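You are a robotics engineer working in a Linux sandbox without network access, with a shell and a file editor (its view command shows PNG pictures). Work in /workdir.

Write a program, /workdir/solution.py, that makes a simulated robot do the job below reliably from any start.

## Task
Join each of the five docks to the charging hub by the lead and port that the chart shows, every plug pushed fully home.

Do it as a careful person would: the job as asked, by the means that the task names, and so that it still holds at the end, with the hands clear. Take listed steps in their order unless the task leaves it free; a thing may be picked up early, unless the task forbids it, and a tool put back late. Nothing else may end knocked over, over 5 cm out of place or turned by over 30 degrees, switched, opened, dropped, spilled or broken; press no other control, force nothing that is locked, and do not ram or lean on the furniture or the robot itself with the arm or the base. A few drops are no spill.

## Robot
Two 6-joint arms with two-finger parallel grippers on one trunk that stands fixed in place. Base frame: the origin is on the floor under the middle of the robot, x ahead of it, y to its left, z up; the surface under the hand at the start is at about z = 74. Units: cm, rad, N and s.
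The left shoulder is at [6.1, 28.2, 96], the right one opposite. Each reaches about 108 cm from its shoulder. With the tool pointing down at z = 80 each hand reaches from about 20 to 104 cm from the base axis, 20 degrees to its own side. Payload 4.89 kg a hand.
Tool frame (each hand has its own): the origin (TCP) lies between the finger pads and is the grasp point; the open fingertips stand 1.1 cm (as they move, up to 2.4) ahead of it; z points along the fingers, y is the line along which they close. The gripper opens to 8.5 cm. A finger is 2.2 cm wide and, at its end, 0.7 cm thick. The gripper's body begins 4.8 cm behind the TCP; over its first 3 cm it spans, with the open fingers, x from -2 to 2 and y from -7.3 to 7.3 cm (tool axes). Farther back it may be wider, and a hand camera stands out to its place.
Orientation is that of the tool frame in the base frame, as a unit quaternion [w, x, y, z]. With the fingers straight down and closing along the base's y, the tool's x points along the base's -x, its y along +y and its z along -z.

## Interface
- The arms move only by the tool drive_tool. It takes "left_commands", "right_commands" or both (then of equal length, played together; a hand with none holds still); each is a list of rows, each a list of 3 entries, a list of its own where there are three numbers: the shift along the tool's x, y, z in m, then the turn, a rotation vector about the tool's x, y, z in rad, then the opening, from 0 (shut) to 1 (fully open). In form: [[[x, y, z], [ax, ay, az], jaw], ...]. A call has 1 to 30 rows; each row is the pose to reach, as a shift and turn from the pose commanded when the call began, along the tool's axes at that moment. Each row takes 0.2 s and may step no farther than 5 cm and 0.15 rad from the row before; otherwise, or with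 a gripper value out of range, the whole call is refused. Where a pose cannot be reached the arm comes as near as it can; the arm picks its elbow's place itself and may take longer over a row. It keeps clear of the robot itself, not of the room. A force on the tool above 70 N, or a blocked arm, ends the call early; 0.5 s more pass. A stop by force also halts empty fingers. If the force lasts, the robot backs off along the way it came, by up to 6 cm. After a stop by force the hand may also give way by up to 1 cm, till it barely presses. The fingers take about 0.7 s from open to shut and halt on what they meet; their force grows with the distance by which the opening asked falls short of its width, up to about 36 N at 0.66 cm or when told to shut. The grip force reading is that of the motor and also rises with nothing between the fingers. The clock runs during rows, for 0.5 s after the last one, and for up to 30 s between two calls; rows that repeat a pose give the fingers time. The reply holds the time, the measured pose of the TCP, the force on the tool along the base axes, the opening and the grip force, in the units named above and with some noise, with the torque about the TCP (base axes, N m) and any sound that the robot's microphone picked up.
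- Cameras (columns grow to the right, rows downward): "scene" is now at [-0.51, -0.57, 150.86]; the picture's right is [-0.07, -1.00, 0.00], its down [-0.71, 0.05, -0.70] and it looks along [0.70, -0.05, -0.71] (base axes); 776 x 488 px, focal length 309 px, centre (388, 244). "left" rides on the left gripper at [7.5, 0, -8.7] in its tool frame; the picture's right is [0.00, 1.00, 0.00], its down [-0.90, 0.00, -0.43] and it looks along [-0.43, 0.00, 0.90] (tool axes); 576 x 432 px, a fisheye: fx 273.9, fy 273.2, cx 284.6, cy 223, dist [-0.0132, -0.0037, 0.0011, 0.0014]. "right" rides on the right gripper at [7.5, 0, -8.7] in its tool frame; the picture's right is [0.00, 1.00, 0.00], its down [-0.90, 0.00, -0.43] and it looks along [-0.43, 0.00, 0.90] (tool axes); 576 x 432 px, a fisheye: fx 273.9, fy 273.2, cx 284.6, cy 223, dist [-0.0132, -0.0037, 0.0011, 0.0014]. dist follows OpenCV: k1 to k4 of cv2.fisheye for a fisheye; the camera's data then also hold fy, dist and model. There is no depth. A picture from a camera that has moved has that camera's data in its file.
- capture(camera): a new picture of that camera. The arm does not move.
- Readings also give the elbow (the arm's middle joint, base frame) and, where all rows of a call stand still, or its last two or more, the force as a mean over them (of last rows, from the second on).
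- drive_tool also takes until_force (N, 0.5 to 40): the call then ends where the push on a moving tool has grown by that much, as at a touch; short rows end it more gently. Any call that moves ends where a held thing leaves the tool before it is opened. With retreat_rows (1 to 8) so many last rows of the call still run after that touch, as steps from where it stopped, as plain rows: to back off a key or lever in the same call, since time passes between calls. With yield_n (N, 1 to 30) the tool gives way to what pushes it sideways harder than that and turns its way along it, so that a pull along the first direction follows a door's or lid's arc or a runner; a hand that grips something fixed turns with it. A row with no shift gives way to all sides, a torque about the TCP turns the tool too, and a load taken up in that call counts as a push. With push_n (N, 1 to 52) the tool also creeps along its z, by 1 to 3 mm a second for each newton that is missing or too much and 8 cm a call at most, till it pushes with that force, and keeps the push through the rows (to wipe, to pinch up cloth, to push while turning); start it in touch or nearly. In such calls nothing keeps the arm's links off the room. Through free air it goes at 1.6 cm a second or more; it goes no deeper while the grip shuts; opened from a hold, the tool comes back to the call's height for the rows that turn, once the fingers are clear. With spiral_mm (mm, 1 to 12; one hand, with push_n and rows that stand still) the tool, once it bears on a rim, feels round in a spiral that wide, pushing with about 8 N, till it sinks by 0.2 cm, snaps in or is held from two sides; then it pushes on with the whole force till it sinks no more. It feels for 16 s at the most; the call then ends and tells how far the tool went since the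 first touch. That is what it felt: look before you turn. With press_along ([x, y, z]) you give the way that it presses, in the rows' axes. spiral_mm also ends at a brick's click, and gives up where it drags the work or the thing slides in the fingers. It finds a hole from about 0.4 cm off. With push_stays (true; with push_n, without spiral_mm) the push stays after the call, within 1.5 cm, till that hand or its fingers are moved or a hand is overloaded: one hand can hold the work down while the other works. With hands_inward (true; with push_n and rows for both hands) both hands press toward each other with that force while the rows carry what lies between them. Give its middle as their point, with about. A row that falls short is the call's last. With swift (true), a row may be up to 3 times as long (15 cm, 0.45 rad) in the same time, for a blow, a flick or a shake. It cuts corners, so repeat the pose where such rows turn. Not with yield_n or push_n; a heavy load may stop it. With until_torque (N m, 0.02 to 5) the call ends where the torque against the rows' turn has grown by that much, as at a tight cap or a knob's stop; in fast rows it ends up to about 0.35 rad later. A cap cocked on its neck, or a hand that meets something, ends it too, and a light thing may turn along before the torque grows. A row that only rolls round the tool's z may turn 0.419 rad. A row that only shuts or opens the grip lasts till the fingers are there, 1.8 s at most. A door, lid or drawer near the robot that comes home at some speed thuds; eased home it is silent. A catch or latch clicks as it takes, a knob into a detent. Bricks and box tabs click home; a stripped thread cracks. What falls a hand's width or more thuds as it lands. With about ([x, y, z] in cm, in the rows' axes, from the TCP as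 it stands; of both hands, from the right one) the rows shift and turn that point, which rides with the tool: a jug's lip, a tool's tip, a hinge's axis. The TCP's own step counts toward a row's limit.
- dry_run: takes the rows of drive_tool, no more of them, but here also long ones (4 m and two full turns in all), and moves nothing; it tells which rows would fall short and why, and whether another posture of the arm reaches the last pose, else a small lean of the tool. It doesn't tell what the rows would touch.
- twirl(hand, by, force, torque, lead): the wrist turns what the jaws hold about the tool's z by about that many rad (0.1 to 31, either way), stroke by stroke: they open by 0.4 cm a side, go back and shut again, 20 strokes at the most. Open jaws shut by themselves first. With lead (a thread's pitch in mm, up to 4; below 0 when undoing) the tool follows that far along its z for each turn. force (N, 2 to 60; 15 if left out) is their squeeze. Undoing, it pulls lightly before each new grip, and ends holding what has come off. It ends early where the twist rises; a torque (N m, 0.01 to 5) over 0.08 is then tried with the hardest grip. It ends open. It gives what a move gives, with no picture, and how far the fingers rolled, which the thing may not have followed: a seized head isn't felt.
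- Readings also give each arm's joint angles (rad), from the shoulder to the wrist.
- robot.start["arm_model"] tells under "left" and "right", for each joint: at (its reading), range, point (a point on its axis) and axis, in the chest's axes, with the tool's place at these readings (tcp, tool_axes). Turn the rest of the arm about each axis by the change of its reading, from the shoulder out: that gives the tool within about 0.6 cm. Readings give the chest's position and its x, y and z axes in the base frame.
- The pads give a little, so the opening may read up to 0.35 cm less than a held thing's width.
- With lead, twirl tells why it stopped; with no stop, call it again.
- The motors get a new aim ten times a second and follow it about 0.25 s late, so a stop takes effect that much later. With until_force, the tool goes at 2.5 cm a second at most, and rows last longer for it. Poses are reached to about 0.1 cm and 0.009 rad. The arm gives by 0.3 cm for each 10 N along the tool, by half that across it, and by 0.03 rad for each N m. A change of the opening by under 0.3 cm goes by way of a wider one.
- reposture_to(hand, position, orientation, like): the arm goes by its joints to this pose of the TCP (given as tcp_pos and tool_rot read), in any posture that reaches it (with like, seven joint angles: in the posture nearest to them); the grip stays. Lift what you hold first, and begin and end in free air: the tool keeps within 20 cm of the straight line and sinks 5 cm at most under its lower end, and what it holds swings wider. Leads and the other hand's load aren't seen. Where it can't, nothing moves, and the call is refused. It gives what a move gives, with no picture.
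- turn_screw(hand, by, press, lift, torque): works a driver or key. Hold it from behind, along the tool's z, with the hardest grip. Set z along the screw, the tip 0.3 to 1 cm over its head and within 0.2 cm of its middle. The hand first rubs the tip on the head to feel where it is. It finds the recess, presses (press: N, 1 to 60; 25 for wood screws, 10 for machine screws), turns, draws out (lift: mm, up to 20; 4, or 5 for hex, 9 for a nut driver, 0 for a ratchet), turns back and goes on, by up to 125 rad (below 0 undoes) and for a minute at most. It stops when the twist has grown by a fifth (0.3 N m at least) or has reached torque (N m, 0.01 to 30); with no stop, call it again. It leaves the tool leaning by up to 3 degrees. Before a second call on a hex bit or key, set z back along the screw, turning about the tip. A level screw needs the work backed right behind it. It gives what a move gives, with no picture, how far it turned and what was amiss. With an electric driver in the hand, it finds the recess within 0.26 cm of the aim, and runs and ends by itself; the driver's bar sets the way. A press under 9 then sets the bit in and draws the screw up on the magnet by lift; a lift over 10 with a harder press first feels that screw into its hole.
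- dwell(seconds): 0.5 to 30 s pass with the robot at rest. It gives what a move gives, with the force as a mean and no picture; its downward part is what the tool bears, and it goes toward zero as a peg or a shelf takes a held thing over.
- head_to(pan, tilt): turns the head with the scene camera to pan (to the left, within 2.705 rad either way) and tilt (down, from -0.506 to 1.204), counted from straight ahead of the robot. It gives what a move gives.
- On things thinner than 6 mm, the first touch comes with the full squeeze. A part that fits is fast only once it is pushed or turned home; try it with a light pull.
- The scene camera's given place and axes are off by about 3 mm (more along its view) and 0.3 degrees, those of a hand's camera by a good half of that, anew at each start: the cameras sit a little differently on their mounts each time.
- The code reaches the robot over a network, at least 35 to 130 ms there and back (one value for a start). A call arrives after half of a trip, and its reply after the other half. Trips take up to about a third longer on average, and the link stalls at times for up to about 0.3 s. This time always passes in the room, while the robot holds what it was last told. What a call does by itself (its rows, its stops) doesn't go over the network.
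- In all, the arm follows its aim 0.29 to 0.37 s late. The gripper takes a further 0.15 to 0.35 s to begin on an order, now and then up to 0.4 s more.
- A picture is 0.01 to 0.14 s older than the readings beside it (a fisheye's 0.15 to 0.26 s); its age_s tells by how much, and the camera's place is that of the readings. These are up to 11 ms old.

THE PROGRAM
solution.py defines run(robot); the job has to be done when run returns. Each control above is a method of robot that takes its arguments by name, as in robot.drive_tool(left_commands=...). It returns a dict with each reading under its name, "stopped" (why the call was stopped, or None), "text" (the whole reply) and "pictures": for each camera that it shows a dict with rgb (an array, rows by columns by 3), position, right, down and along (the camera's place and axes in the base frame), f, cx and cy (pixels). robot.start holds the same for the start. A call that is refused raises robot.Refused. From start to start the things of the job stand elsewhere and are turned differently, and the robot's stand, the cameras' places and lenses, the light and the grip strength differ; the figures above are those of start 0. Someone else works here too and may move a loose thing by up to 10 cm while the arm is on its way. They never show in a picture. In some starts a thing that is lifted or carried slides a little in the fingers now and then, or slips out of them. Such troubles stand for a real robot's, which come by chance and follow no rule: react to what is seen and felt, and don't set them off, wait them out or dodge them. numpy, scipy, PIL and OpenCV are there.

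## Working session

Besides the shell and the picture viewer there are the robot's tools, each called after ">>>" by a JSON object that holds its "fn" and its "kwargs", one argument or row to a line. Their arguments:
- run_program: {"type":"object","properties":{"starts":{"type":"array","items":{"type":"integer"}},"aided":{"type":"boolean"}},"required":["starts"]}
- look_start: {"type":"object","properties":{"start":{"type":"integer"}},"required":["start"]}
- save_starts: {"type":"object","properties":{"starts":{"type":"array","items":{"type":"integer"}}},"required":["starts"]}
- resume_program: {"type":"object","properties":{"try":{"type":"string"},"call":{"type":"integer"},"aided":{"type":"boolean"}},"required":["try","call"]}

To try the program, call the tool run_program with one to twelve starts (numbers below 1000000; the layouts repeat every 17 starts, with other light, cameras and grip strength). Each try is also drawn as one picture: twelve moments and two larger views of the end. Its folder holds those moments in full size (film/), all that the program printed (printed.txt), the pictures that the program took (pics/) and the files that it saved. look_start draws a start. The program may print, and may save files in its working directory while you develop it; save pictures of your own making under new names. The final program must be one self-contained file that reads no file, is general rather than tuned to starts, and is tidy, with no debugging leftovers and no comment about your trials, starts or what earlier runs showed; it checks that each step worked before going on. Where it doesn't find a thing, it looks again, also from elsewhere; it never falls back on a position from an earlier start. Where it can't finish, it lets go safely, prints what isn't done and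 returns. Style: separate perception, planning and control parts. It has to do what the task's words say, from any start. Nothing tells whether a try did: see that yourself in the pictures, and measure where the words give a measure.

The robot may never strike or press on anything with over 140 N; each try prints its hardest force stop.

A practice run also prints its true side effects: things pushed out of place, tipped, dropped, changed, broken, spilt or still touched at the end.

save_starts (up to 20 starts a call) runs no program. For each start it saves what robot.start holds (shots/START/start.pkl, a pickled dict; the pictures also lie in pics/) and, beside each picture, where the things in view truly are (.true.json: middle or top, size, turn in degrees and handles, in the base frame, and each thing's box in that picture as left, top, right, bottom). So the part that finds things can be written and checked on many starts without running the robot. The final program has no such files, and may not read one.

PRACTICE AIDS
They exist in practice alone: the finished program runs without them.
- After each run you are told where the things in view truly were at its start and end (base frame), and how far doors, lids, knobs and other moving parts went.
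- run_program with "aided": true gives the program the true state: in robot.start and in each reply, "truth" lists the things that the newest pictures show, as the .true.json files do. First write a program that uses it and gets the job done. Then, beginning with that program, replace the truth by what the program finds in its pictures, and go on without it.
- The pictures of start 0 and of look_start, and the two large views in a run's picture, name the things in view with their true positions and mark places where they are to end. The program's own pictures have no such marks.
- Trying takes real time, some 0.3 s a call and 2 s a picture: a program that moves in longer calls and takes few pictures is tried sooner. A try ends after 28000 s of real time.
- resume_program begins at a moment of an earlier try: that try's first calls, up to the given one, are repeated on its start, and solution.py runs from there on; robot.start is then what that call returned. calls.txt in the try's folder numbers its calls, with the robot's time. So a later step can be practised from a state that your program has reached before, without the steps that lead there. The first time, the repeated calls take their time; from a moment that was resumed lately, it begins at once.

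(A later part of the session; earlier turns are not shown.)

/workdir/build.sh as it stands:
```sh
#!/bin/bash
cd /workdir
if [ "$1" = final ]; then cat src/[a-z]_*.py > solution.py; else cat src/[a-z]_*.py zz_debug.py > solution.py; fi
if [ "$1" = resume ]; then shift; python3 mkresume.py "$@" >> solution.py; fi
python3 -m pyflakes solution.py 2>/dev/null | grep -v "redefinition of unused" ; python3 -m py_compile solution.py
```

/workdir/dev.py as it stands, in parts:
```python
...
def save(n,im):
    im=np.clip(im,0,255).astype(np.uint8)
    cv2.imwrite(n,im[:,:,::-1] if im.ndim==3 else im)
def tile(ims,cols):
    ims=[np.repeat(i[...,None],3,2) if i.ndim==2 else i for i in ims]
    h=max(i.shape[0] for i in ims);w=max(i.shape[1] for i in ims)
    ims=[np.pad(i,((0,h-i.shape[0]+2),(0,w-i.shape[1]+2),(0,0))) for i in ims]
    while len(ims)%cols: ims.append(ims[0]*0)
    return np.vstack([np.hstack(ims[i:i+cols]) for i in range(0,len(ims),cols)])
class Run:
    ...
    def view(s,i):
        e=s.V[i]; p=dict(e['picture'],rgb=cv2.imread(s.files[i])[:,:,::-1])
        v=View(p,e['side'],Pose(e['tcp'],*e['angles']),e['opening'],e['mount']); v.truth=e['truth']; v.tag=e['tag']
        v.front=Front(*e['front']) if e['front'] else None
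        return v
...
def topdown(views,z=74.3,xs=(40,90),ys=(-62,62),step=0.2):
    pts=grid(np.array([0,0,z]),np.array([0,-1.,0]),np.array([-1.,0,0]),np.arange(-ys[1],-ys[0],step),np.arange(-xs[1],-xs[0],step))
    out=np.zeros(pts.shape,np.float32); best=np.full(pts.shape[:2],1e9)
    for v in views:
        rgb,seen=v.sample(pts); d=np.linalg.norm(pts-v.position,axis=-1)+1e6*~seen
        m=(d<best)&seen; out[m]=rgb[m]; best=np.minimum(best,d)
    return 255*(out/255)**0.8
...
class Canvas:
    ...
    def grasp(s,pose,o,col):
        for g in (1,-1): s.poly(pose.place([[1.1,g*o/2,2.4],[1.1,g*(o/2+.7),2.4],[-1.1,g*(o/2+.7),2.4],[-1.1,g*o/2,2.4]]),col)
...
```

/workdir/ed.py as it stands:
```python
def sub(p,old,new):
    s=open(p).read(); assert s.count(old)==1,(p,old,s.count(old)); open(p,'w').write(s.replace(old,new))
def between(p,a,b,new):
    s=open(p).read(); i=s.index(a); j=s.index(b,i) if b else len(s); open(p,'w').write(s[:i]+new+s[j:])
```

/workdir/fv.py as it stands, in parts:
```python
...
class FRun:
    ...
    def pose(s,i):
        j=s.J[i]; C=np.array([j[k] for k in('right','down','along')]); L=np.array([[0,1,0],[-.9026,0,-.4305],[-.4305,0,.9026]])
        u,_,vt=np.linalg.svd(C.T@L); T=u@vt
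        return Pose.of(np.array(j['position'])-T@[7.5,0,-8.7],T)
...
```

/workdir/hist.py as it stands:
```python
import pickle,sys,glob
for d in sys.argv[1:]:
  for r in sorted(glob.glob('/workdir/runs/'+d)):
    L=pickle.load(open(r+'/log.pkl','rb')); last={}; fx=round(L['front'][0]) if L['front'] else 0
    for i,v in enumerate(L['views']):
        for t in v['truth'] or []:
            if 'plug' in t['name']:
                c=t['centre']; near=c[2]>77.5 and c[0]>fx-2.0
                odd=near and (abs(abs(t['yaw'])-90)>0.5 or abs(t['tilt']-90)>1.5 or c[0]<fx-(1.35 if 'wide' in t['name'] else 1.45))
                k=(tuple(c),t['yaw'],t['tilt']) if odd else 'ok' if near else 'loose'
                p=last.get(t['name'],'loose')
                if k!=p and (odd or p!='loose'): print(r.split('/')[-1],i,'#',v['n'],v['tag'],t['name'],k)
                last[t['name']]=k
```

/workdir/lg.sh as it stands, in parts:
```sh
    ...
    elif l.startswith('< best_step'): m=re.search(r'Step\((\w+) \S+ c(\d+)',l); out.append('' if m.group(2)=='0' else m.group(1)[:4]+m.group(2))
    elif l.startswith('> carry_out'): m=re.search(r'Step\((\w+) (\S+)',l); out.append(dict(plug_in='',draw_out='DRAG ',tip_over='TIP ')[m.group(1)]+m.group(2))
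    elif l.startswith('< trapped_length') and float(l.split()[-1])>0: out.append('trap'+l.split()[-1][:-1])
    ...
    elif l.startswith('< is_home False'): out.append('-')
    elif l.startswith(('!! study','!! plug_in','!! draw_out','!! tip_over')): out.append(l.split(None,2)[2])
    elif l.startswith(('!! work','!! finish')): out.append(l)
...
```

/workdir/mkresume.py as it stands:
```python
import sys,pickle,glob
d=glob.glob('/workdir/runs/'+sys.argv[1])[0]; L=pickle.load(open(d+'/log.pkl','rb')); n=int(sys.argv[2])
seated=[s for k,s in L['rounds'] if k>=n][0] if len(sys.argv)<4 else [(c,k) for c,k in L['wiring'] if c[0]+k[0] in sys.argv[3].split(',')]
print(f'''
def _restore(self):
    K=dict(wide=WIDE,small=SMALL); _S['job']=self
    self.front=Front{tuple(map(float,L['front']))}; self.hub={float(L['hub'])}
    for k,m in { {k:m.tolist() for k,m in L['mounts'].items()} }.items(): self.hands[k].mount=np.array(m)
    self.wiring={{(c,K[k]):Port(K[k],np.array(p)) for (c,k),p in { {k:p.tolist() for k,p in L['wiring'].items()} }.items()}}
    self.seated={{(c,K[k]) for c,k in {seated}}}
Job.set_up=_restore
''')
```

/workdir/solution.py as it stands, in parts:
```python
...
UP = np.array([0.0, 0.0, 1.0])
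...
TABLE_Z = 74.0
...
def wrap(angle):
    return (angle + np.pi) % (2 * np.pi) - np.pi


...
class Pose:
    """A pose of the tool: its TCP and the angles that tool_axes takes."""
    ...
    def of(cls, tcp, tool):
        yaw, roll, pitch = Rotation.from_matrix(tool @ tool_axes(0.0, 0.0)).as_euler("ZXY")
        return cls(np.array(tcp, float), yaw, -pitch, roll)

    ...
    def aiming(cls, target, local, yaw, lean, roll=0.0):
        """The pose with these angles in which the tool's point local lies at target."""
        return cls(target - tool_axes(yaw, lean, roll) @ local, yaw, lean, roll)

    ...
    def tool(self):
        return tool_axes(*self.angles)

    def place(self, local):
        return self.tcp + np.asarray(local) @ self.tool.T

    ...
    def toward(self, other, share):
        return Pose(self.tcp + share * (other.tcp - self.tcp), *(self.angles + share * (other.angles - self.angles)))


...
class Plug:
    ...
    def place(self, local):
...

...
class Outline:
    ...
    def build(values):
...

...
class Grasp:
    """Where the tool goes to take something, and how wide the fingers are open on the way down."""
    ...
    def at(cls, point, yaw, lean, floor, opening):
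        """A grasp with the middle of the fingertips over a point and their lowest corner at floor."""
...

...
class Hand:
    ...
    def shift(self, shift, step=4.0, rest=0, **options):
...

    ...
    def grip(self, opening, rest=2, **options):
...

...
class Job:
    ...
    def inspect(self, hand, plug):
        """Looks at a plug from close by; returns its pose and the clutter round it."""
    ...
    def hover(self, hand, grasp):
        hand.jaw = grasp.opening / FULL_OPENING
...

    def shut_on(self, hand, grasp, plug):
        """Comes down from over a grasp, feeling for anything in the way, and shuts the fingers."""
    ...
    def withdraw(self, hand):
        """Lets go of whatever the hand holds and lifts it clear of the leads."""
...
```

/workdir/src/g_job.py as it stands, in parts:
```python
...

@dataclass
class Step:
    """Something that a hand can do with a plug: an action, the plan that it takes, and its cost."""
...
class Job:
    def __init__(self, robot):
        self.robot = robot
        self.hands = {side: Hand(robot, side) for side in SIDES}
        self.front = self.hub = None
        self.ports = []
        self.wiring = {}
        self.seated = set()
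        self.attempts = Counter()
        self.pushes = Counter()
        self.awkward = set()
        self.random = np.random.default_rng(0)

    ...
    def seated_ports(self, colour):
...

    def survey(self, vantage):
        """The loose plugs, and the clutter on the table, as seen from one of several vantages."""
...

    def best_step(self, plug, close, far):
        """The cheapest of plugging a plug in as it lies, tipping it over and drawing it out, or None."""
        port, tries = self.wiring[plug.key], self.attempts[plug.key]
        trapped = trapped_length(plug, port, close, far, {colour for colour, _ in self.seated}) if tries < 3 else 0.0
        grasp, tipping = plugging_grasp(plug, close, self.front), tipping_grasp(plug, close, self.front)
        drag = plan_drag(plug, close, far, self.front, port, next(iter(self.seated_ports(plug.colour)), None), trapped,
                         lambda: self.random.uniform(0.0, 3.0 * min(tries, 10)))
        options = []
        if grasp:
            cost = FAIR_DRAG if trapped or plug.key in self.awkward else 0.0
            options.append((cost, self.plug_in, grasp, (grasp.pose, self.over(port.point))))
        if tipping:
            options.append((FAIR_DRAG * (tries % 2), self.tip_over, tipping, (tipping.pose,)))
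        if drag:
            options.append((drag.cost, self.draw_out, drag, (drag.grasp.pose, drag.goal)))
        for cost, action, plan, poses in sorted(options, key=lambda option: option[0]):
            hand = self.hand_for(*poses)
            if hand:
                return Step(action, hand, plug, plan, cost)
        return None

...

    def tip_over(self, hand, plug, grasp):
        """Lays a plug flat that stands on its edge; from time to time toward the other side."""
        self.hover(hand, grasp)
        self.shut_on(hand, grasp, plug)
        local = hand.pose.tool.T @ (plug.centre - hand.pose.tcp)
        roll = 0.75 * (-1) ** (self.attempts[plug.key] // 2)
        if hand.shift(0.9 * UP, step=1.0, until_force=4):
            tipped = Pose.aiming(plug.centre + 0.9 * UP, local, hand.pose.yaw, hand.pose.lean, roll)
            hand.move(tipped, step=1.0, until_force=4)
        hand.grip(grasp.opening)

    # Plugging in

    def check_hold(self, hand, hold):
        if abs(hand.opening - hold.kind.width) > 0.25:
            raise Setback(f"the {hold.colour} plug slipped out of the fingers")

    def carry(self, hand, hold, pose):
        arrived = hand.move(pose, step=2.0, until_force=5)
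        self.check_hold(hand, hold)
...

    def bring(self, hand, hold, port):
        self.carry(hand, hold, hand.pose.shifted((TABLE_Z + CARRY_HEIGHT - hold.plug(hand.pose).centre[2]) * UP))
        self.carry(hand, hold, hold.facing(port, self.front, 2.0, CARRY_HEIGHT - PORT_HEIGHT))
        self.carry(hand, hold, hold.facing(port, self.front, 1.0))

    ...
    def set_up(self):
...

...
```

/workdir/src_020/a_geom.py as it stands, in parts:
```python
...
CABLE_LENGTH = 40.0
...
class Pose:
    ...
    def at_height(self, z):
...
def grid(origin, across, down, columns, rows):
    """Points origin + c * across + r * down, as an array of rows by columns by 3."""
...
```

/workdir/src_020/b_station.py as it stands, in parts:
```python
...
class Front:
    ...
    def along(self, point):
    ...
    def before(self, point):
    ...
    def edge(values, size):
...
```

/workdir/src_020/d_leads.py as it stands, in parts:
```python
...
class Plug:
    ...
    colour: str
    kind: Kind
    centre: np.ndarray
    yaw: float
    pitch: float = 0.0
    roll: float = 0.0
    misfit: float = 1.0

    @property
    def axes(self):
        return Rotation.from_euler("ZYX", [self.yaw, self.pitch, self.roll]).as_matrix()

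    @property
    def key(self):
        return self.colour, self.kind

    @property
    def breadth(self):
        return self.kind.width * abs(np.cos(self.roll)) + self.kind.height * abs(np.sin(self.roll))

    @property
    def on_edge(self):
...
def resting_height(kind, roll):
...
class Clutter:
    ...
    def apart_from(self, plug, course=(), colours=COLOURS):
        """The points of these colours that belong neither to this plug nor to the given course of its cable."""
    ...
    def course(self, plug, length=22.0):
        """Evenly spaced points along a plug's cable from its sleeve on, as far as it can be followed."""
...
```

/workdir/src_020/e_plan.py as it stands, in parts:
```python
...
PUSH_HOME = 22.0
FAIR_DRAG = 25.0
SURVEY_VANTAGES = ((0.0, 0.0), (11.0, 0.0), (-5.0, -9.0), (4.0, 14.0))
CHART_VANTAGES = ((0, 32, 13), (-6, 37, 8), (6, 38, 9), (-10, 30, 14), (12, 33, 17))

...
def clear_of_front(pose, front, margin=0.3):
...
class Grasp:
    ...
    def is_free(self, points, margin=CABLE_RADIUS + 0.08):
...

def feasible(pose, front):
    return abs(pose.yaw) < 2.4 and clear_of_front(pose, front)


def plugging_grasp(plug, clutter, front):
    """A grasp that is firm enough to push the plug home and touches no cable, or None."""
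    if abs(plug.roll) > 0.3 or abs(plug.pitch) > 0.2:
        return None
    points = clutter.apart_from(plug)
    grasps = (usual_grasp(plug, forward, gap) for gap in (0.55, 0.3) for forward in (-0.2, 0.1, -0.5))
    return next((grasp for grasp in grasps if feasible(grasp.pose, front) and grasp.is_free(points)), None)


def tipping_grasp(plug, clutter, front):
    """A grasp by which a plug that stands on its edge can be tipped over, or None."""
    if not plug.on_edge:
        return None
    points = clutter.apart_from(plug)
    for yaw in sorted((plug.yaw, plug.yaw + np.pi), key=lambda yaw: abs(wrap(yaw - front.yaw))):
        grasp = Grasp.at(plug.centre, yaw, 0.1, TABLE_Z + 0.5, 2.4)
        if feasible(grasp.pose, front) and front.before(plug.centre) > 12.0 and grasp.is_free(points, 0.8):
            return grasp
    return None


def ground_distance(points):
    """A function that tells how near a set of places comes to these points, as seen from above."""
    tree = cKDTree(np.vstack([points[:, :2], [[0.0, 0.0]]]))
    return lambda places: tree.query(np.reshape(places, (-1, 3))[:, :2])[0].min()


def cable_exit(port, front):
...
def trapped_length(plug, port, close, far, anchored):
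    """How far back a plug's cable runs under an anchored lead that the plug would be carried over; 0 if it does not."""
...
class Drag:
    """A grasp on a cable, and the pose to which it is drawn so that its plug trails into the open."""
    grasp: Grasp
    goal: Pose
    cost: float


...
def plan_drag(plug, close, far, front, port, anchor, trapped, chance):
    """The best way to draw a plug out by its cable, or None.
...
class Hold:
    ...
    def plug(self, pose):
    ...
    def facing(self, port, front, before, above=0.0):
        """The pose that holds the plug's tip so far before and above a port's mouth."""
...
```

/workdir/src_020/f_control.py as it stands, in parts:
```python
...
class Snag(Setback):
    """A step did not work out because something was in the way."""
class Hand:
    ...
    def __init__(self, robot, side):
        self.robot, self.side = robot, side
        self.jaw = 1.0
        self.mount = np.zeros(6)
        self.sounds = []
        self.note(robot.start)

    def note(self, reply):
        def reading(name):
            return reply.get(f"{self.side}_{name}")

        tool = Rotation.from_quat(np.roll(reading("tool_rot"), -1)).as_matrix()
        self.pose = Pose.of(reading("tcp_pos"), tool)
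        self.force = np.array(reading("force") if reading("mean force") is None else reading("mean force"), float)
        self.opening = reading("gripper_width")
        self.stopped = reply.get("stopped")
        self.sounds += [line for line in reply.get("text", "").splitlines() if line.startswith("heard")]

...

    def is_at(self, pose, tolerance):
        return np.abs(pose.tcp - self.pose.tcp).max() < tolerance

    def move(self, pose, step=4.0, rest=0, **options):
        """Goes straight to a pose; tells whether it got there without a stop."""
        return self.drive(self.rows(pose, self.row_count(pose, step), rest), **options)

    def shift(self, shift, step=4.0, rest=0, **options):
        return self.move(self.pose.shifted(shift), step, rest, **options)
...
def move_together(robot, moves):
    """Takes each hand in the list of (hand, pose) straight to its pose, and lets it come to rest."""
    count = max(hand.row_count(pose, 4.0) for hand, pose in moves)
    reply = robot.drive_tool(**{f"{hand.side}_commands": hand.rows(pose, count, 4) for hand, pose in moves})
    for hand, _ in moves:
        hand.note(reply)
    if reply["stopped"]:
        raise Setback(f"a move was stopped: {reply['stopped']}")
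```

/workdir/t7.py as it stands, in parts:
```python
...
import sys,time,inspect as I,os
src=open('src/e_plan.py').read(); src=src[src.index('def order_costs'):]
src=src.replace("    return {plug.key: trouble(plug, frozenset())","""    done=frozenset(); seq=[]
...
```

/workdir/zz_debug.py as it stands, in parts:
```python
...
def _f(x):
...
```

View /workdir/v/a.png

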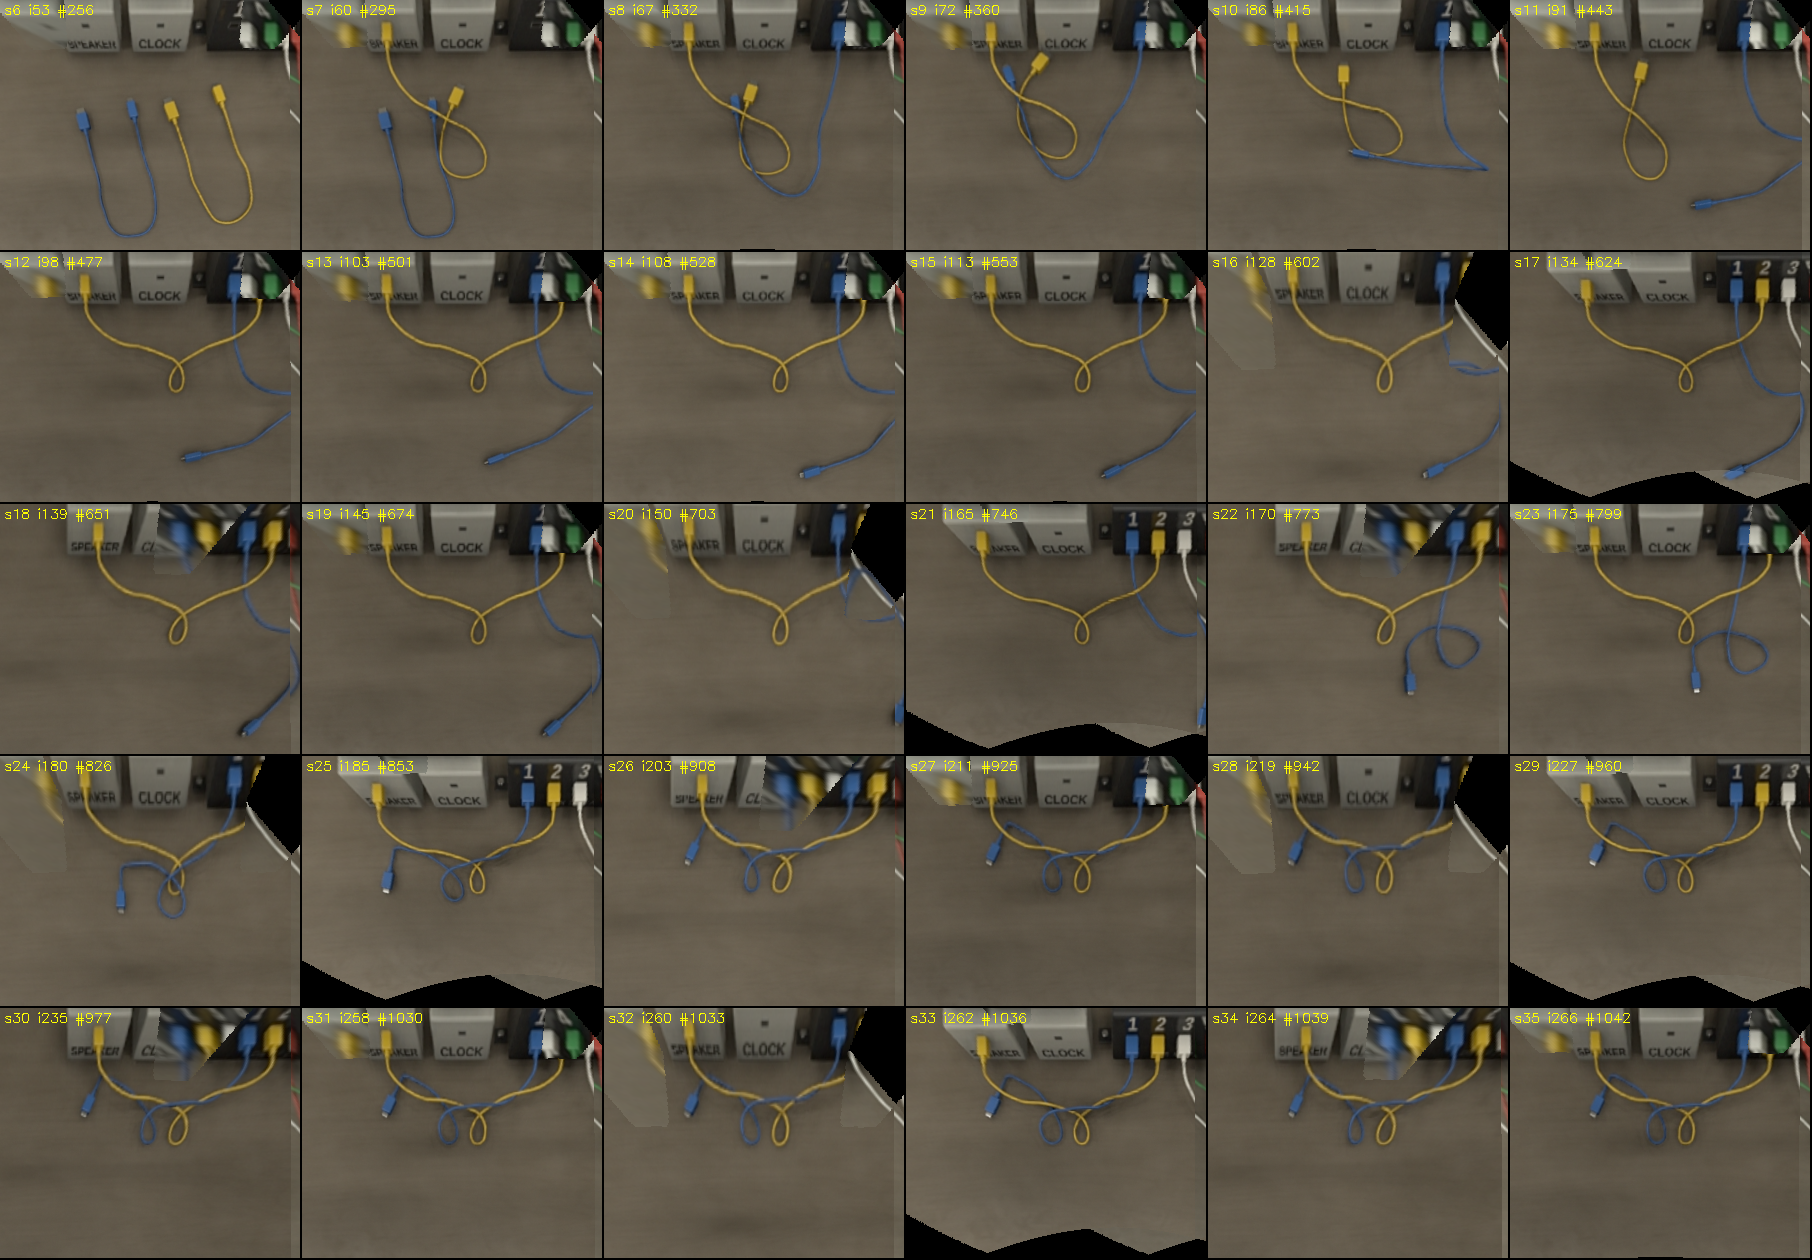

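```bash
cd /workdir
python3 - <<'E'
from ed import *
g='src/g_job.py'; f='src/f_control.py'; e='src/e_plan.py'
sub(f,'''        self.sounds = []
        self.note(robot.start)''','''        self.sounds = []
        self.pose = Pose(np.zeros(3))
        self.note(robot.start)''')
sub(f,'''        self.pose = Pose.of(reading("tcp_pos"), tool)
''','''        pose = Pose.of(reading("tcp_pos"), tool)
        self.pose = replace(pose, yaw=self.pose.yaw + wrap(pose.yaw - self.pose.yaw))
''')
sub(f,'''        """Goes straight to a pose; tells whether it got there without a stop."""
''','''        """Goes straight to a pose; tells whether it got there without a stop."""
        if self.turns_far(pose) and not self.move(self.pose.toward(pose, 0.5), step, **options):
            return False
''')
sub(f,'''    def is_at(self''','''    def turns_far(self, pose):
        return abs(pose.yaw - self.pose.yaw) > 2.2

    def is_at(self''')
sub(f,'''    count = max(hand.row_count''','''    if any(hand.turns_far(pose) for hand, pose in moves):
        move_together(robot, [(hand, hand.pose.toward(pose, 0.5)) for hand, pose in moves])
    count = max(hand.row_count''')
sub(e,'''def feasible(pose, front):
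    return abs(pose.yaw) < 2.4 and clear_of_front(pose, front)
''','''def feasible(pose, front):
    """Whether a pose is clear of the hub and the docks, with the wrist well within its range."""
    return abs(pose.yaw) < 2.4 and clear_of_front(pose, front)
''')
sub(e,"if feasible(grasp.pose, front) and grasp.is_free(points)), None)","if clear_of_front(grasp.pose, front) and grasp.is_free(points)), None)")
sub(g,'''        self.carry(hand, hold, hold.facing(port, self.front, 2.0,''','''        if abs(hand.pose.yaw) > 1.6:
            self.carry(hand, hold, replace(hand.pose, yaw=np.sign(hand.pose.yaw)))
        self.carry(hand, hold, hold.facing(port, self.front, 2.0,''')
E
grep -n "^ #31[0-9] \|^  *#31[0-9] " runs/019_start114/log.txt | cut -c1-110
./build.sh resume 019_start114 314 && cat >> solution.py <<'E'

def _exp(self):
    self.set_up()
    plugs,far=self.survey(0)
    for p in plugs: print(_f(p))
Job.work=_exp
E
```

```text
419:   #310 t549.1 l n3 Pose([47.07 19.95 84.02] [ 0.26  0.04 -0.01]) F [-1.3  0.1 -0.6] w 3.42 [8] 
420:   #311 t550.8 l n4 Pose([44.13 19.99 88.99] [-0.   0.3  0. ]) F [0.4 0.5 0.5] w 3.42  
421: #313 look87 left 
422: #314 look88 right 
426:   #318 look89 left 
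```

>>> {"fn": "resume_program", "kwargs": {
  "try": "019_start114",
  "call": 312,
  "aided": true
}}

```text
start 114: the program ran to its end; ended at 561 s after 4 calls; force stops 0; side effects: none; picture: runs/021_start114/film.png
truly, at the start (base frame, cm): yellow lead middle [63.2, 12.3, 74.3]; yellow wide plug middle [75.5, 14.2, 74.4], turned -99.0 degrees; yellow small plug middle [74.1, 6.5, 74.4], turned -101.0 degrees; blue lead middle [65.0, 21.1, 74.3]; blue wide plug middle [76.9, 26.8, 74.4], turned -80.0 degrees; blue small plug middle [76.1, 19.6, 74.4], turned -73.0 degrees; white lead middle [60.6, -15.1, 74.2]; white wide plug middle [73.0, -16.0, 74.4], turned -113.0 degrees; white small plug middle [69.8, -23.4, 74.4], turned -113.0 degrees; red lead middle [67.2, -9.1, 74.2]; red wide plug middle [77.3, -5.8, 74.4], turned -72.0 degrees; red small plug middle [79.7, -13.4, 74.4], turned -72.0 degrees; green lead middle [67.6, -40.8, 74.2]; green wide plug middle [76.8, -32.4, 74.4], turned -66.0 degrees; green small plug middle [79.9, -39.8, 74.4], turned -66.0 degrees
truly, at the end (base frame, cm): yellow lead middle [67.0, 24.4, 77.1]; yellow wide plug middle [69.9, 15.6, 75.0], turned 151.0 degrees; yellow small plug middle [83.6, 28.0, 78.0], turned -90.0 degrees; blue lead middle [52.8, 17.5, 74.3]; blue wide plug middle [61.4, 23.4, 74.4], turned -72.0 degrees; blue small plug middle [66.3, 19.0, 74.5], turned -77.0 degrees; white lead middle [72.6, -8.9, 75.9]; white wide plug middle [83.7, 0.0, 78.0], turned -90.0 degrees; white small plug middle [83.6, -17.5, 78.0], turned -90.0 degrees; red lead middle [73.3, -15.5, 76.0]; red wide plug middle [83.7, -7.2, 77.9], turned -90.0 degrees; red small plug middle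 [83.6, -27.5, 78.0], turned -90.0 degrees; green lead middle [76.4, -20.5, 77.0]; green wide plug middle [83.7, -3.6, 78.0], turned -90.0 degrees; green small plug middle [83.6, -37.5, 78.0], turned -90.0 degrees
Plug(blue wide [61.5  23.47 74.45] y0.32 p0.00 r0.00 m0.08)
Plug(blue small [66.46 19.   74.4 ] y0.23 p0.00 r0.00 m0.02)
Plug(yellow wide [69.87 15.69 74.85] y-0.40 p0.00 r1.57 m0.06)
Not done: the wide plug of the blue lead is not home.
Not done: the small plug of the blue lead is not home.
Not done: the wide plug of the yellow lead is not home.
seated 7 calls 4 t 560.6 cpu 2
```

```bash
cd /workdir && cat > ex.sh <<'E'
#!/bin/bash
# ex.sh RUN CALL key "[(x,y,turn,roll),...]"
cd /workdir; ./build.sh resume $1 $2 && cat >> solution.py <<P

def _exp(self):
    self.set_up()
    hand=self.hands['left']
    def find():
        plugs,far=self.survey(0)
        p=next(p for p in plugs if p.colour[0]+p.kind.name[0]=='$3')
        p,close=self.inspect(hand,p); print(_f(p)); return p,close
    for x,y,tn,roll in $4:
        p,close=find()
        yaw=min((wrap(p.yaw),wrap(p.yaw+np.pi)),key=lambda a:max(abs(a),abs(a+tn)))
        g=Grasp.at(p.centre,yaw,0.05,TABLE_Z+(0.5 if p.on_edge else 0.12),2.4 if p.on_edge else 2.8)
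        self.hover(hand,g); self.shut_on(hand,g,p)
        loc=hand.pose.tool.T@(p.centre-hand.pose.tcp); z=p.centre[2]
        hand.shift(1.5*UP,step=1.0,until_force=4)
        ok=hand.move(Pose.aiming(np.array([x,y,z+1.5]),loc,yaw+tn,0.05),step=1.5,until_force=3)
        c=hand.pose.place(loc); c[2]=z+(0.9 if roll else 0.1)
        hand.move(Pose.aiming(c,loc,hand.pose.yaw,0.05,roll),step=1.0,until_force=4)
        print('  ->',(x,y,tn,roll),ok,hand.opening); hand.grip(g.opening); self.withdraw(hand)
    find()
Job.work=_exp
Job.finish=lambda self:None
P
E
chmod +x ex.sh; ./ex.sh 019_start114 314 yw "[(66,14,-1.3,0),(60,16,-1.2,0),(66,12,2.5,0),(62,14,1.3,0),(58,18,1.2,0),(52,24,0.9,0)]"
```

```text
(no output)
```

>>> {"fn": "resume_program", "kwargs": {
  "try": "019_start114",
  "call": 312,
  "aided": true
}}

```text
start 114: the program ran to its end; ended at 833 s after 136 calls; force stops 0; side effects: none; picture: runs/022_start114/film.png
truly, at the start (base frame, cm): yellow lead middle [63.2, 12.3, 74.3]; yellow wide plug middle [75.5, 14.2, 74.4], turned -99.0 degrees; yellow small plug middle [74.1, 6.5, 74.4], turned -101.0 degrees; blue lead middle [65.0, 21.1, 74.3]; blue wide plug middle [76.9, 26.8, 74.4], turned -80.0 degrees; blue small plug middle [76.1, 19.6, 74.4], turned -73.0 degrees; white lead middle [60.6, -15.1, 74.2]; white wide plug middle [73.0, -16.0, 74.4], turned -113.0 degrees; white small plug middle [69.8, -23.4, 74.4], turned -113.0 degrees; red lead middle [67.2, -9.1, 74.2]; red wide plug middle [77.3, -5.8, 74.4], turned -72.0 degrees; red small plug middle [79.7, -13.4, 74.4], turned -72.0 degrees; green lead middle [67.6, -40.8, 74.2]; green wide plug middle [76.8, -32.4, 74.4], turned -66.0 degrees; green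 small plug middle [79.9, -39.8, 74.4], turned -66.0 degrees
truly, at the end (base frame, cm): yellow lead middle [64.6, 25.7, 75.3]; yellow wide plug middle [54.0, 22.2, 74.7], turned -86.0 degrees; yellow small plug middle [83.6, 28.0, 78.0], turned -90.0 degrees; blue lead middle [53.8, 27.6, 74.3]; blue wide plug middle [66.3, 28.3, 74.4], turned -96.0 degrees; blue small plug middle [64.4, 22.0, 74.4], turned -101.0 degrees; white lead middle [72.6, -8.9, 75.9]; white wide plug middle [83.7, 0.0, 78.0], turned -90.0 degrees; white small plug middle [83.6, -17.5, 78.0], turned -90.0 degrees; red lead middle [73.3, -15.5, 76.0]; red wide plug middle [83.7, -7.2, 77.9], turned -90.0 degrees; red small plug middle [83.6, -27.5, 78.0], turned -90.0 degrees; green lead middle [76.4, -20.5, 77.0]; green wide plug middle [83.7, -3.6, 78.0], turned -90.0 degrees; green small plug middle [83.6, -37.5, 78.0], turned -90.0 degrees
Plug(yellow wide [69.93 15.69 74.85] y-0.39 p0.00 r1.57 m0.08)
  -> (66, 14, -1.3, 0) True 0.88
Plug(yellow wide [66.24 14.1  74.85] y-1.57 p0.00 r1.57 m0.07)
  -> (60, 16, -1.2, 0) True 0.89
Plug(yellow wide [59.33 16.09 74.45] y-2.39 p0.00 r0.00 m0.06)
  -> (66, 12, 2.5, 0) True 1.73
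Plug(yellow wide [67.42 11.05 74.45] y-0.53 p0.00 r0.00 m0.04)
  -> (62, 14, 1.3, 0) True 1.71
Plug(yellow wide [63.26 13.67 74.45] y-0.03 p0.00 r0.00 m0.04)
  -> (58, 18, 1.2, 0) True 1.76
Plug(yellow wide [59.92 15.49 74.45] y-0.05 p0.00 r0.00 m0.05)
  -> (52, 24, 0.9, 0) True 1.76
Plug(yellow wide [54.03 22.31 74.63] y0.06 p0.05 r0.25 m0.03)
seated 7 calls 136 t 832.7 cpu 22
```

```bash
cd /workdir && cat > xv.py <<'E'
import sys
from dev import *
ims=[]
for d in sys.argv[1:]:
    r=Run(d); V=r.V
    for i in [i for i in range(len(V)-1) if V[i]['side']=='left' and V[i+1]['side']=='right' and abs(V[i]['tcp'][2]-96)<0.7]:
        im=np.ascontiguousarray(topdown([r.view(i),r.view(i+1)],xs=(48,88),ys=(-2,46),step=0.19)); cv2.putText(im,f'{d[:3]} L{i}',(4,14),0,.45,(255,255,0),1); ims.append(im)
save('v/a.png',tile(ims,7))
E
python3 xv.py $(ls runs | tail -1)
```

```text
(no output)
```

View /workdir/v/a.png

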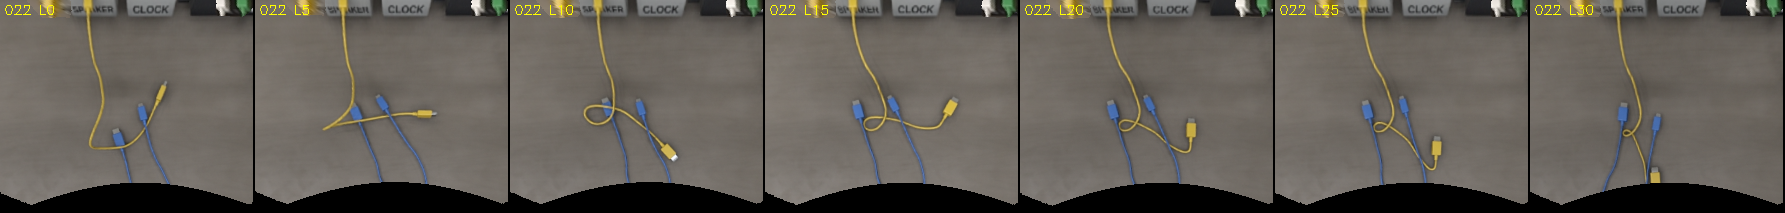

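```bash
cd /workdir && ./ex.sh 019_start114 314 yw "[(68,13,2.0,0),(64,13,-2.0,0.7),(62,13,-2.0,-0.7)]"
```

```text
(no output)
```

>>> {"fn": "resume_program", "kwargs": {
  "try": "019_start114",
  "call": 312,
  "aided": true
}}

```text
start 114: the program ran to its end; ended at 706 s after 70 calls; force stops 0; side effects: none; picture: runs/023_start114/film.png
truly, at the start (base frame, cm): yellow lead middle [63.2, 12.3, 74.3]; yellow wide plug middle [75.5, 14.2, 74.4], turned -99.0 degrees; yellow small plug middle [74.1, 6.5, 74.4], turned -101.0 degrees; blue lead middle [65.0, 21.1, 74.3]; blue wide plug middle [76.9, 26.8, 74.4], turned -80.0 degrees; blue small plug middle [76.1, 19.6, 74.4], turned -73.0 degrees; white lead middle [60.6, -15.1, 74.2]; white wide plug middle [73.0, -16.0, 74.4], turned -113.0 degrees; white small plug middle [69.8, -23.4, 74.4], turned -113.0 degrees; red lead middle [67.2, -9.1, 74.2]; red wide plug middle [77.3, -5.8, 74.4], turned -72.0 degrees; red small plug middle [79.7, -13.4, 74.4], turned -72.0 degrees; green lead middle [67.6, -40.8, 74.2]; green wide plug middle [76.8, -32.4, 74.4], turned -66.0 degrees; green small plug middle [79.9, -39.8, 74.4], turned -66.0 degrees
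truly, at the end (base frame, cm): yellow lead middle [69.0, 24.4, 75.2]; yellow wide plug middle [62.2, 12.0, 74.5], turned 163.0 degrees; yellow small plug middle [83.6, 28.0, 78.0], turned -90.0 degrees; blue lead middle [57.0, 21.8, 74.3]; blue wide plug middle [64.9, 31.0, 74.4], turned -58.0 degrees; blue small plug middle [69.3, 24.6, 74.5], turned -60.0 degrees; white lead middle [72.6, -8.9, 75.9]; white wide plug middle [83.7, 0.0, 78.0], turned -90.0 degrees; white small plug middle [83.6, -17.5, 78.0], turned -90.0 degrees; red lead middle [73.3, -15.5, 76.0]; red wide plug middle [83.7, -7.2, 77.9], turned -90.0 degrees; red small plug middle [83.6, -27.5, 78.0], turned -90.0 degrees; green lead middle [76.4, -20.5, 77.0]; green wide plug middle [83.7, -3.6, 78.0], turned -90.0 degrees; green small plug middle [83.6, -37.5, 78.0], turned -90.0 degrees
Plug(yellow wide [69.93 15.69 74.85] y-0.39 p0.00 r1.57 m0.09)
  -> (68, 13, 2.0, 0) True 0.88
Plug(yellow wide [71.54 13.03 74.85] y0.97 p0.00 r1.57 m0.03)
  -> (64, 13, -2.0, 0.7) True 0.93
Plug(yellow wide [66.47 13.78 74.85] y-0.57 p0.00 r1.57 m0.06)
  -> (62, 13, -2.0, -0.7) True 0.89
Plug(yellow wide [62.31 12.12 74.45] y-1.83 p0.00 r0.00 m0.06)
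seated 7 calls 70 t 705.4 cpu 15
```

```bash
cd /workdir && ./ex.sh 019_start114 314 yw "[(69,14,-2.0,0),(66,13,1.5,0)]"
```

```text
(no output)
```

>>> {"fn": "resume_program", "kwargs": {
  "try": "019_start114",
  "call": 312,
  "aided": true
}}

```text
start 114: the program ran to its end; ended at 654 s after 50 calls; force stops 0; side effects: none; picture: runs/024_start114/film.png
truly, at the start (base frame, cm): yellow lead middle [63.2, 12.3, 74.3]; yellow wide plug middle [75.5, 14.2, 74.4], turned -99.0 degrees; yellow small plug middle [74.1, 6.5, 74.4], turned -101.0 degrees; blue lead middle [65.0, 21.1, 74.3]; blue wide plug middle [76.9, 26.8, 74.4], turned -80.0 degrees; blue small plug middle [76.1, 19.6, 74.4], turned -73.0 degrees; white lead middle [60.6, -15.1, 74.2]; white wide plug middle [73.0, -16.0, 74.4], turned -113.0 degrees; white small plug middle [69.8, -23.4, 74.4], turned -113.0 degrees; red lead middle [67.2, -9.1, 74.2]; red wide plug middle [77.3, -5.8, 74.4], turned -72.0 degrees; red small plug middle [79.7, -13.4, 74.4], turned -72.0 degrees; green lead middle [67.6, -40.8, 74.2]; green wide plug middle [76.8, -32.4, 74.4], turned -66.0 degrees; green small plug middle [79.9, -39.8, 74.4], turned -66.0 degrees
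truly, at the end (base frame, cm): yellow lead middle [68.8, 24.9, 75.4]; yellow wide plug middle [66.8, 12.3, 74.4], turned -150.0 degrees; yellow small plug middle [83.6, 28.0, 78.0], turned -90.0 degrees; blue lead middle [60.0, 19.1, 74.3]; blue wide plug middle [69.7, 27.3, 74.4], turned -61.0 degrees; blue small plug middle [71.2, 21.5, 74.5], turned -57.0 degrees; white lead middle [72.6, -8.9, 75.9]; white wide plug middle [83.7, 0.0, 78.0], turned -90.0 degrees; white small plug middle [83.6, -17.5, 78.0], turned -90.0 degrees; red lead middle [73.3, -15.5, 76.0]; red wide plug middle [83.7, -7.2, 77.9], turned -90.0 degrees; red small plug middle [83.6, -27.5, 78.0], turned -90.0 degrees; green lead middle [76.4, -20.5, 77.0]; green wide plug middle [83.7, -3.6, 78.0], turned -90.0 degrees; green small plug middle [83.6, -37.5, 78.0], turned -90.0 degrees
Plug(yellow wide [69.93 15.68 74.85] y-0.39 p0.00 r1.57 m0.08)
  -> (69, 14, -2.0, 0) True 0.9
Plug(yellow wide [68.65 13.29 74.45] y-1.85 p0.00 r0.00 m0.06)
  -> (66, 13, 1.5, 0) True 1.64
Plug(yellow wide [66.78 12.44 74.45] y-1.04 p0.00 r0.00 m0.04)
seated 7 calls 50 t 654.2 cpu 9
```

```bash
cd /workdir && python3 xv.py $(ls runs | tail -2)
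```

```text
(no output)
```

View /workdir/v/a.png

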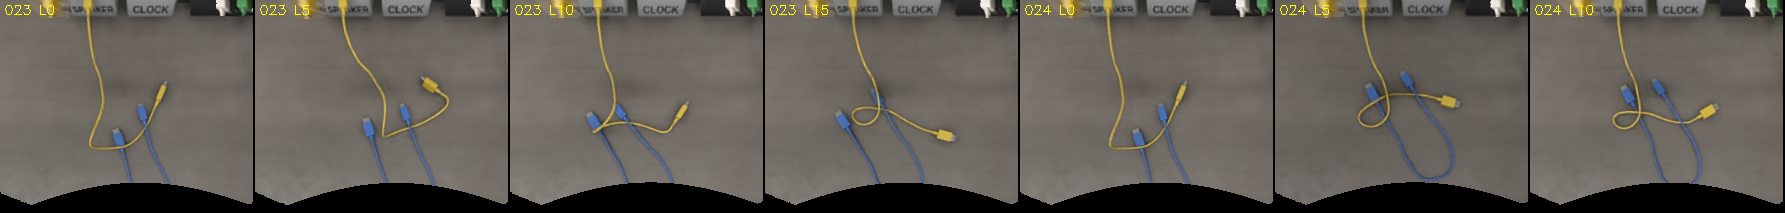

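```bash
cd /workdir
python3 - <<'E'
from ed import *
g='src/g_job.py'; e='src/e_plan.py'
between(e,'def feasible(','def plugging_grasp','''def feasible(pose, front):
    """Whether a pose is clear of the hub and the docks, with the wrist well within its range."""
    return abs(pose.yaw) < 2.4 and clear_of_front(pose, front)


''')
sub(e,'''    if abs(plug.roll) > 0.3 or abs(plug.pitch) > 0.2:
        return None
''','''    if not plug.lies_flat:
        return None
''')
sub('src/d_leads.py','''    @property
    def on_edge(self):''','''    @property
    def lies_flat(self):
        return abs(self.roll) < 0.3 and abs(self.pitch) < 0.2

    @property
    def on_edge(self):''')
between(e,'def tipping_grasp','def ground_distance','')
sub(e,'''    """A grasp on a cable, and the pose to which it is drawn so that its plug trails into the open."""''',
'''    """A grasp on a lead, and the pose to which it is taken so that its plug comes to lie in the open."""''')
sub(e,'''@dataclass
class Hold:''','''def swing_angles(plug, front, anchor, count):
    """How far to swing a plug round and to roll it after so many earlier swings; None if that is of no use.

    A loop that stands up in its cable holds a plug on its edge. It falls flat when the plug is turned away from
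    the anchored end. A plug that lies flat but points backward is turned toward the ports.
    """
    yaw = wrap(plug.yaw - front.yaw)
    if plug.lies_flat:
        return (-np.copysign(SWING, yaw), 0.0) if abs(yaw) > 1.6 else None
    away = front.along(anchor.point - plug.centre) if anchor else -yaw
    return np.copysign(SWING, away) * (1, 1, -1, -1, -1, 1)[count % 6], 0.7 * (-1) ** count * plug.on_edge


def plan_swing(plug, close, front, anchor, swing, roll):
    """How to take a plug by its body, swing it round and lay it down in the open nearby, or None."""
    yaw = wrap(2 * plug.yaw + swing) / 2 - swing / 2
    grasp = Grasp.at(plug.centre, yaw, 0.05, max(TABLE_Z + 0.12, plug.centre[2] - 0.35), plug.breadth + 1.2)
    if not (clear_of_front(grasp.pose, front) and grasp.is_free(close.apart_from(plug))):
        return None
    local = grasp.pose.tool.T @ (plug.centre - grasp.pose.tcp)
    to_any = ground_distance(close.apart_from(plug, close.course(plug)[:12]))
    start = plug.centre * [1, 1, 0] + (resting_height(plug.kind, plug.roll) + 0.1 + 1.1 * abs(roll)) * UP
    swings = []
    for end in grid(start, front.inward, front.rightward, np.arange(-12, 7, 2), np.arange(-6, 7, 2)).reshape(-1, 3):
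        goal = Pose.aiming(end, local, yaw + swing, grasp.pose.lean, roll)
        span = np.linalg.norm(end - cable_exit(anchor, front)) if anchor else 0.0
        cost = (0.5 * np.linalg.norm(end - start) + 4.0 * max(0.0, 4.0 - to_any(end))
                + 1.5 * max(0.0, 16.0 - front.before(end)) + 2.0 * max(0.0, span + 20.0 - CABLE_LENGTH))
        if clear_of_front(goal, front) and clear_of_front(replace(goal, roll=0.0), front):
            swings.append(Drag(grasp, goal, cost))
    return min(swings, key=lambda swing: swing.cost, default=None)


@dataclass
class Hold:''')
sub(e,"FAIR_DRAG = 25.0\n","FAIR_DRAG = 25.0\nSWING = 2.0\n")
between(g,'    def best_step','        for cost, action, plan, poses','''    def best_step(self, plug, close, far):
        """The cheapest of plugging a plug in as it lies, swinging it round and drawing it out, or None."""
        port, tries = self.wiring[plug.key], self.attempts[plug.key]
        anchor = next(iter(self.seated_ports(plug.colour)), None)
        trapped = trapped_length(plug, port, close, far, {colour for colour, _ in self.seated}) if tries < 3 else 0.0
        grasp = plugging_grasp(plug, close, self.front)
        angles = swing_angles(plug, self.front, anchor, self.swings[plug.key])
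        swing = angles and plan_swing(plug, close, self.front, anchor, *angles)
        drag = plan_drag(plug, close, far, self.front, port, anchor, trapped,
                         lambda: self.random.uniform(0.0, 3.0 * min(tries, 10)))
        options = []
        if grasp:
            cost = FAIR_DRAG if trapped or plug.key in self.awkward else 0.0
            options.append((cost, self.plug_in, grasp, (grasp.pose, self.over(port.point))))
        if swing:
            cost = FAIR_DRAG if trapped or plug.key in self.awkward or tries % 4 == 3 else 1.0
            options.append((cost, self.swing_round, swing, (swing.grasp.pose, swing.goal)))
        if drag:
            options.append((drag.cost, self.draw_out, drag, (drag.grasp.pose, drag.goal)))
''')
between(g,'    def tip_over','    # Plugging in','''    def swing_round(self, hand, plug, swing):
        """Takes a plug by its body, swings it round and lays it down; one on its edge is also tipped over."""
        self.swings[plug.key] += 1
        self.hover(hand, swing.grasp)
        self.shut_on(hand, swing.grasp, plug)
        if hand.opening < plug.kind.height - 0.2:
            raise Snag(f"the fingers missed the {plug.colour} plug")
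        over = replace(swing.goal, roll=0.0).at_height(swing.grasp.pose.tcp[2] + 1.5)
        if hand.shift(1.5 * UP, step=1.0, until_force=4) and hand.move(over, step=1.5, until_force=3):
            hand.move(swing.goal, step=1.0, until_force=4)
        else:
            hand.move(hand.pose.at_height(swing.grasp.pose.tcp[2] + 0.1), step=1.0, until_force=3)
        hand.grip(swing.grasp.opening)

''')
sub(g,"        self.pushes = Counter()\n","        self.swings = Counter()\n        self.pushes = Counter()\n")
sub('lg.sh',"tip_over='TIP '","tip_over='TIP ',swing_round='SWING '")
sub('lg.sh',"'!! tip_over'","'!! tip_over','!! swing_round'")
E
./build.sh resume 019_start114 314; awk 'length>120{print FILENAME": "FNR": "length}' src/*.py
```

```text
(no output)
```

>>> {"fn": "resume_program", "kwargs": {
  "try": "019_start114",
  "call": 312,
  "aided": true
}}

```text
start 114: the program ran to its end; ended at 803 s after 147 calls; force stops 0; side effects: none; picture: runs/025_start114/film.png
truly, at the start (base frame, cm): yellow lead middle [63.2, 12.3, 74.3]; yellow wide plug middle [75.5, 14.2, 74.4], turned -99.0 degrees; yellow small plug middle [74.1, 6.5, 74.4], turned -101.0 degrees; blue lead middle [65.0, 21.1, 74.3]; blue wide plug middle [76.9, 26.8, 74.4], turned -80.0 degrees; blue small plug middle [76.1, 19.6, 74.4], turned -73.0 degrees; white lead middle [60.6, -15.1, 74.2]; white wide plug middle [73.0, -16.0, 74.4], turned -113.0 degrees; white small plug middle [69.8, -23.4, 74.4], turned -113.0 degrees; red lead middle [67.2, -9.1, 74.2]; red wide plug middle [77.3, -5.8, 74.4], turned -72.0 degrees; red small plug middle [79.7, -13.4, 74.4], turned -72.0 degrees; green lead middle [67.6, -40.8, 74.2]; green wide plug middle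 [76.8, -32.4, 74.4], turned -66.0 degrees; green small plug middle [79.9, -39.8, 74.4], turned -66.0 degrees
truly, at the end (base frame, cm): yellow lead middle [76.0, 15.2, 76.2]; yellow wide plug middle [83.7, 3.6, 78.0], turned -90.0 degrees; yellow small plug middle [83.6, 28.0, 78.0], turned -90.0 degrees; blue lead middle [73.4, 11.7, 76.2]; blue wide plug middle [83.7, 7.2, 78.0], turned -90.0 degrees; blue small plug middle [83.6, 17.5, 78.0], turned -90.0 degrees; white lead middle [72.6, -8.9, 75.9]; white wide plug middle [83.7, 0.0, 78.0], turned -90.0 degrees; white small plug middle [83.6, -17.5, 78.0], turned -90.0 degrees; red lead middle [73.3, -15.5, 76.0]; red wide plug middle [83.7, -7.2, 77.9], turned -90.0 degrees; red small plug middle [83.6, -27.5, 78.0], turned -90.0 degrees; green lead middle [76.4, -20.5, 77.0]; green wide plug middle [83.7, -3.6, 78.0], turned -90.0 degrees; green small plug middle [83.6, -37.5, 78.0], turned -90.0 degrees
seated 10 calls 147 t 803.1 cpu 16
```

```bash
cd /workdir && R=$(ls runs | tail -1); ./lg.sh $R; python3 xv.py $R; python3 hist.py $R
```

```text
== 025_start114 seated 10 calls 147 t 803.1 cpu 16 
  #3 L2 yw? swin1 SWING l:yw  yw bs bw CHECKED
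025_start114 0 # 2 work red wide plug ((83.7, -7.2, 77.9), -90.0, 92)
```

View /workdir/v/a.png

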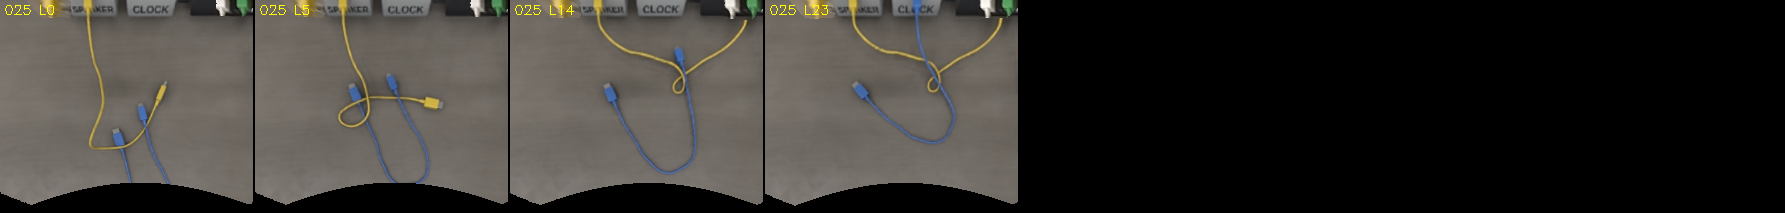

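```bash
cd /workdir && rm -rf src_025; cp -r src src_025; ./ex.sh 019_start114 314 yw "[(67,14,-2.0,0),(58,20,-1.7,0)]" && python3 - <<'E'
s=open('/workdir/solution.py').read()
s=s.replace("    find()\nJob.work=_exp\nJob.finish=lambda self:None\n","    find(); _wk(self)\n_wk=Job.work\nJob.work=_exp\n")
open('/workdir/solution.py','w').write(s)
E
```

```text
(no output)
```

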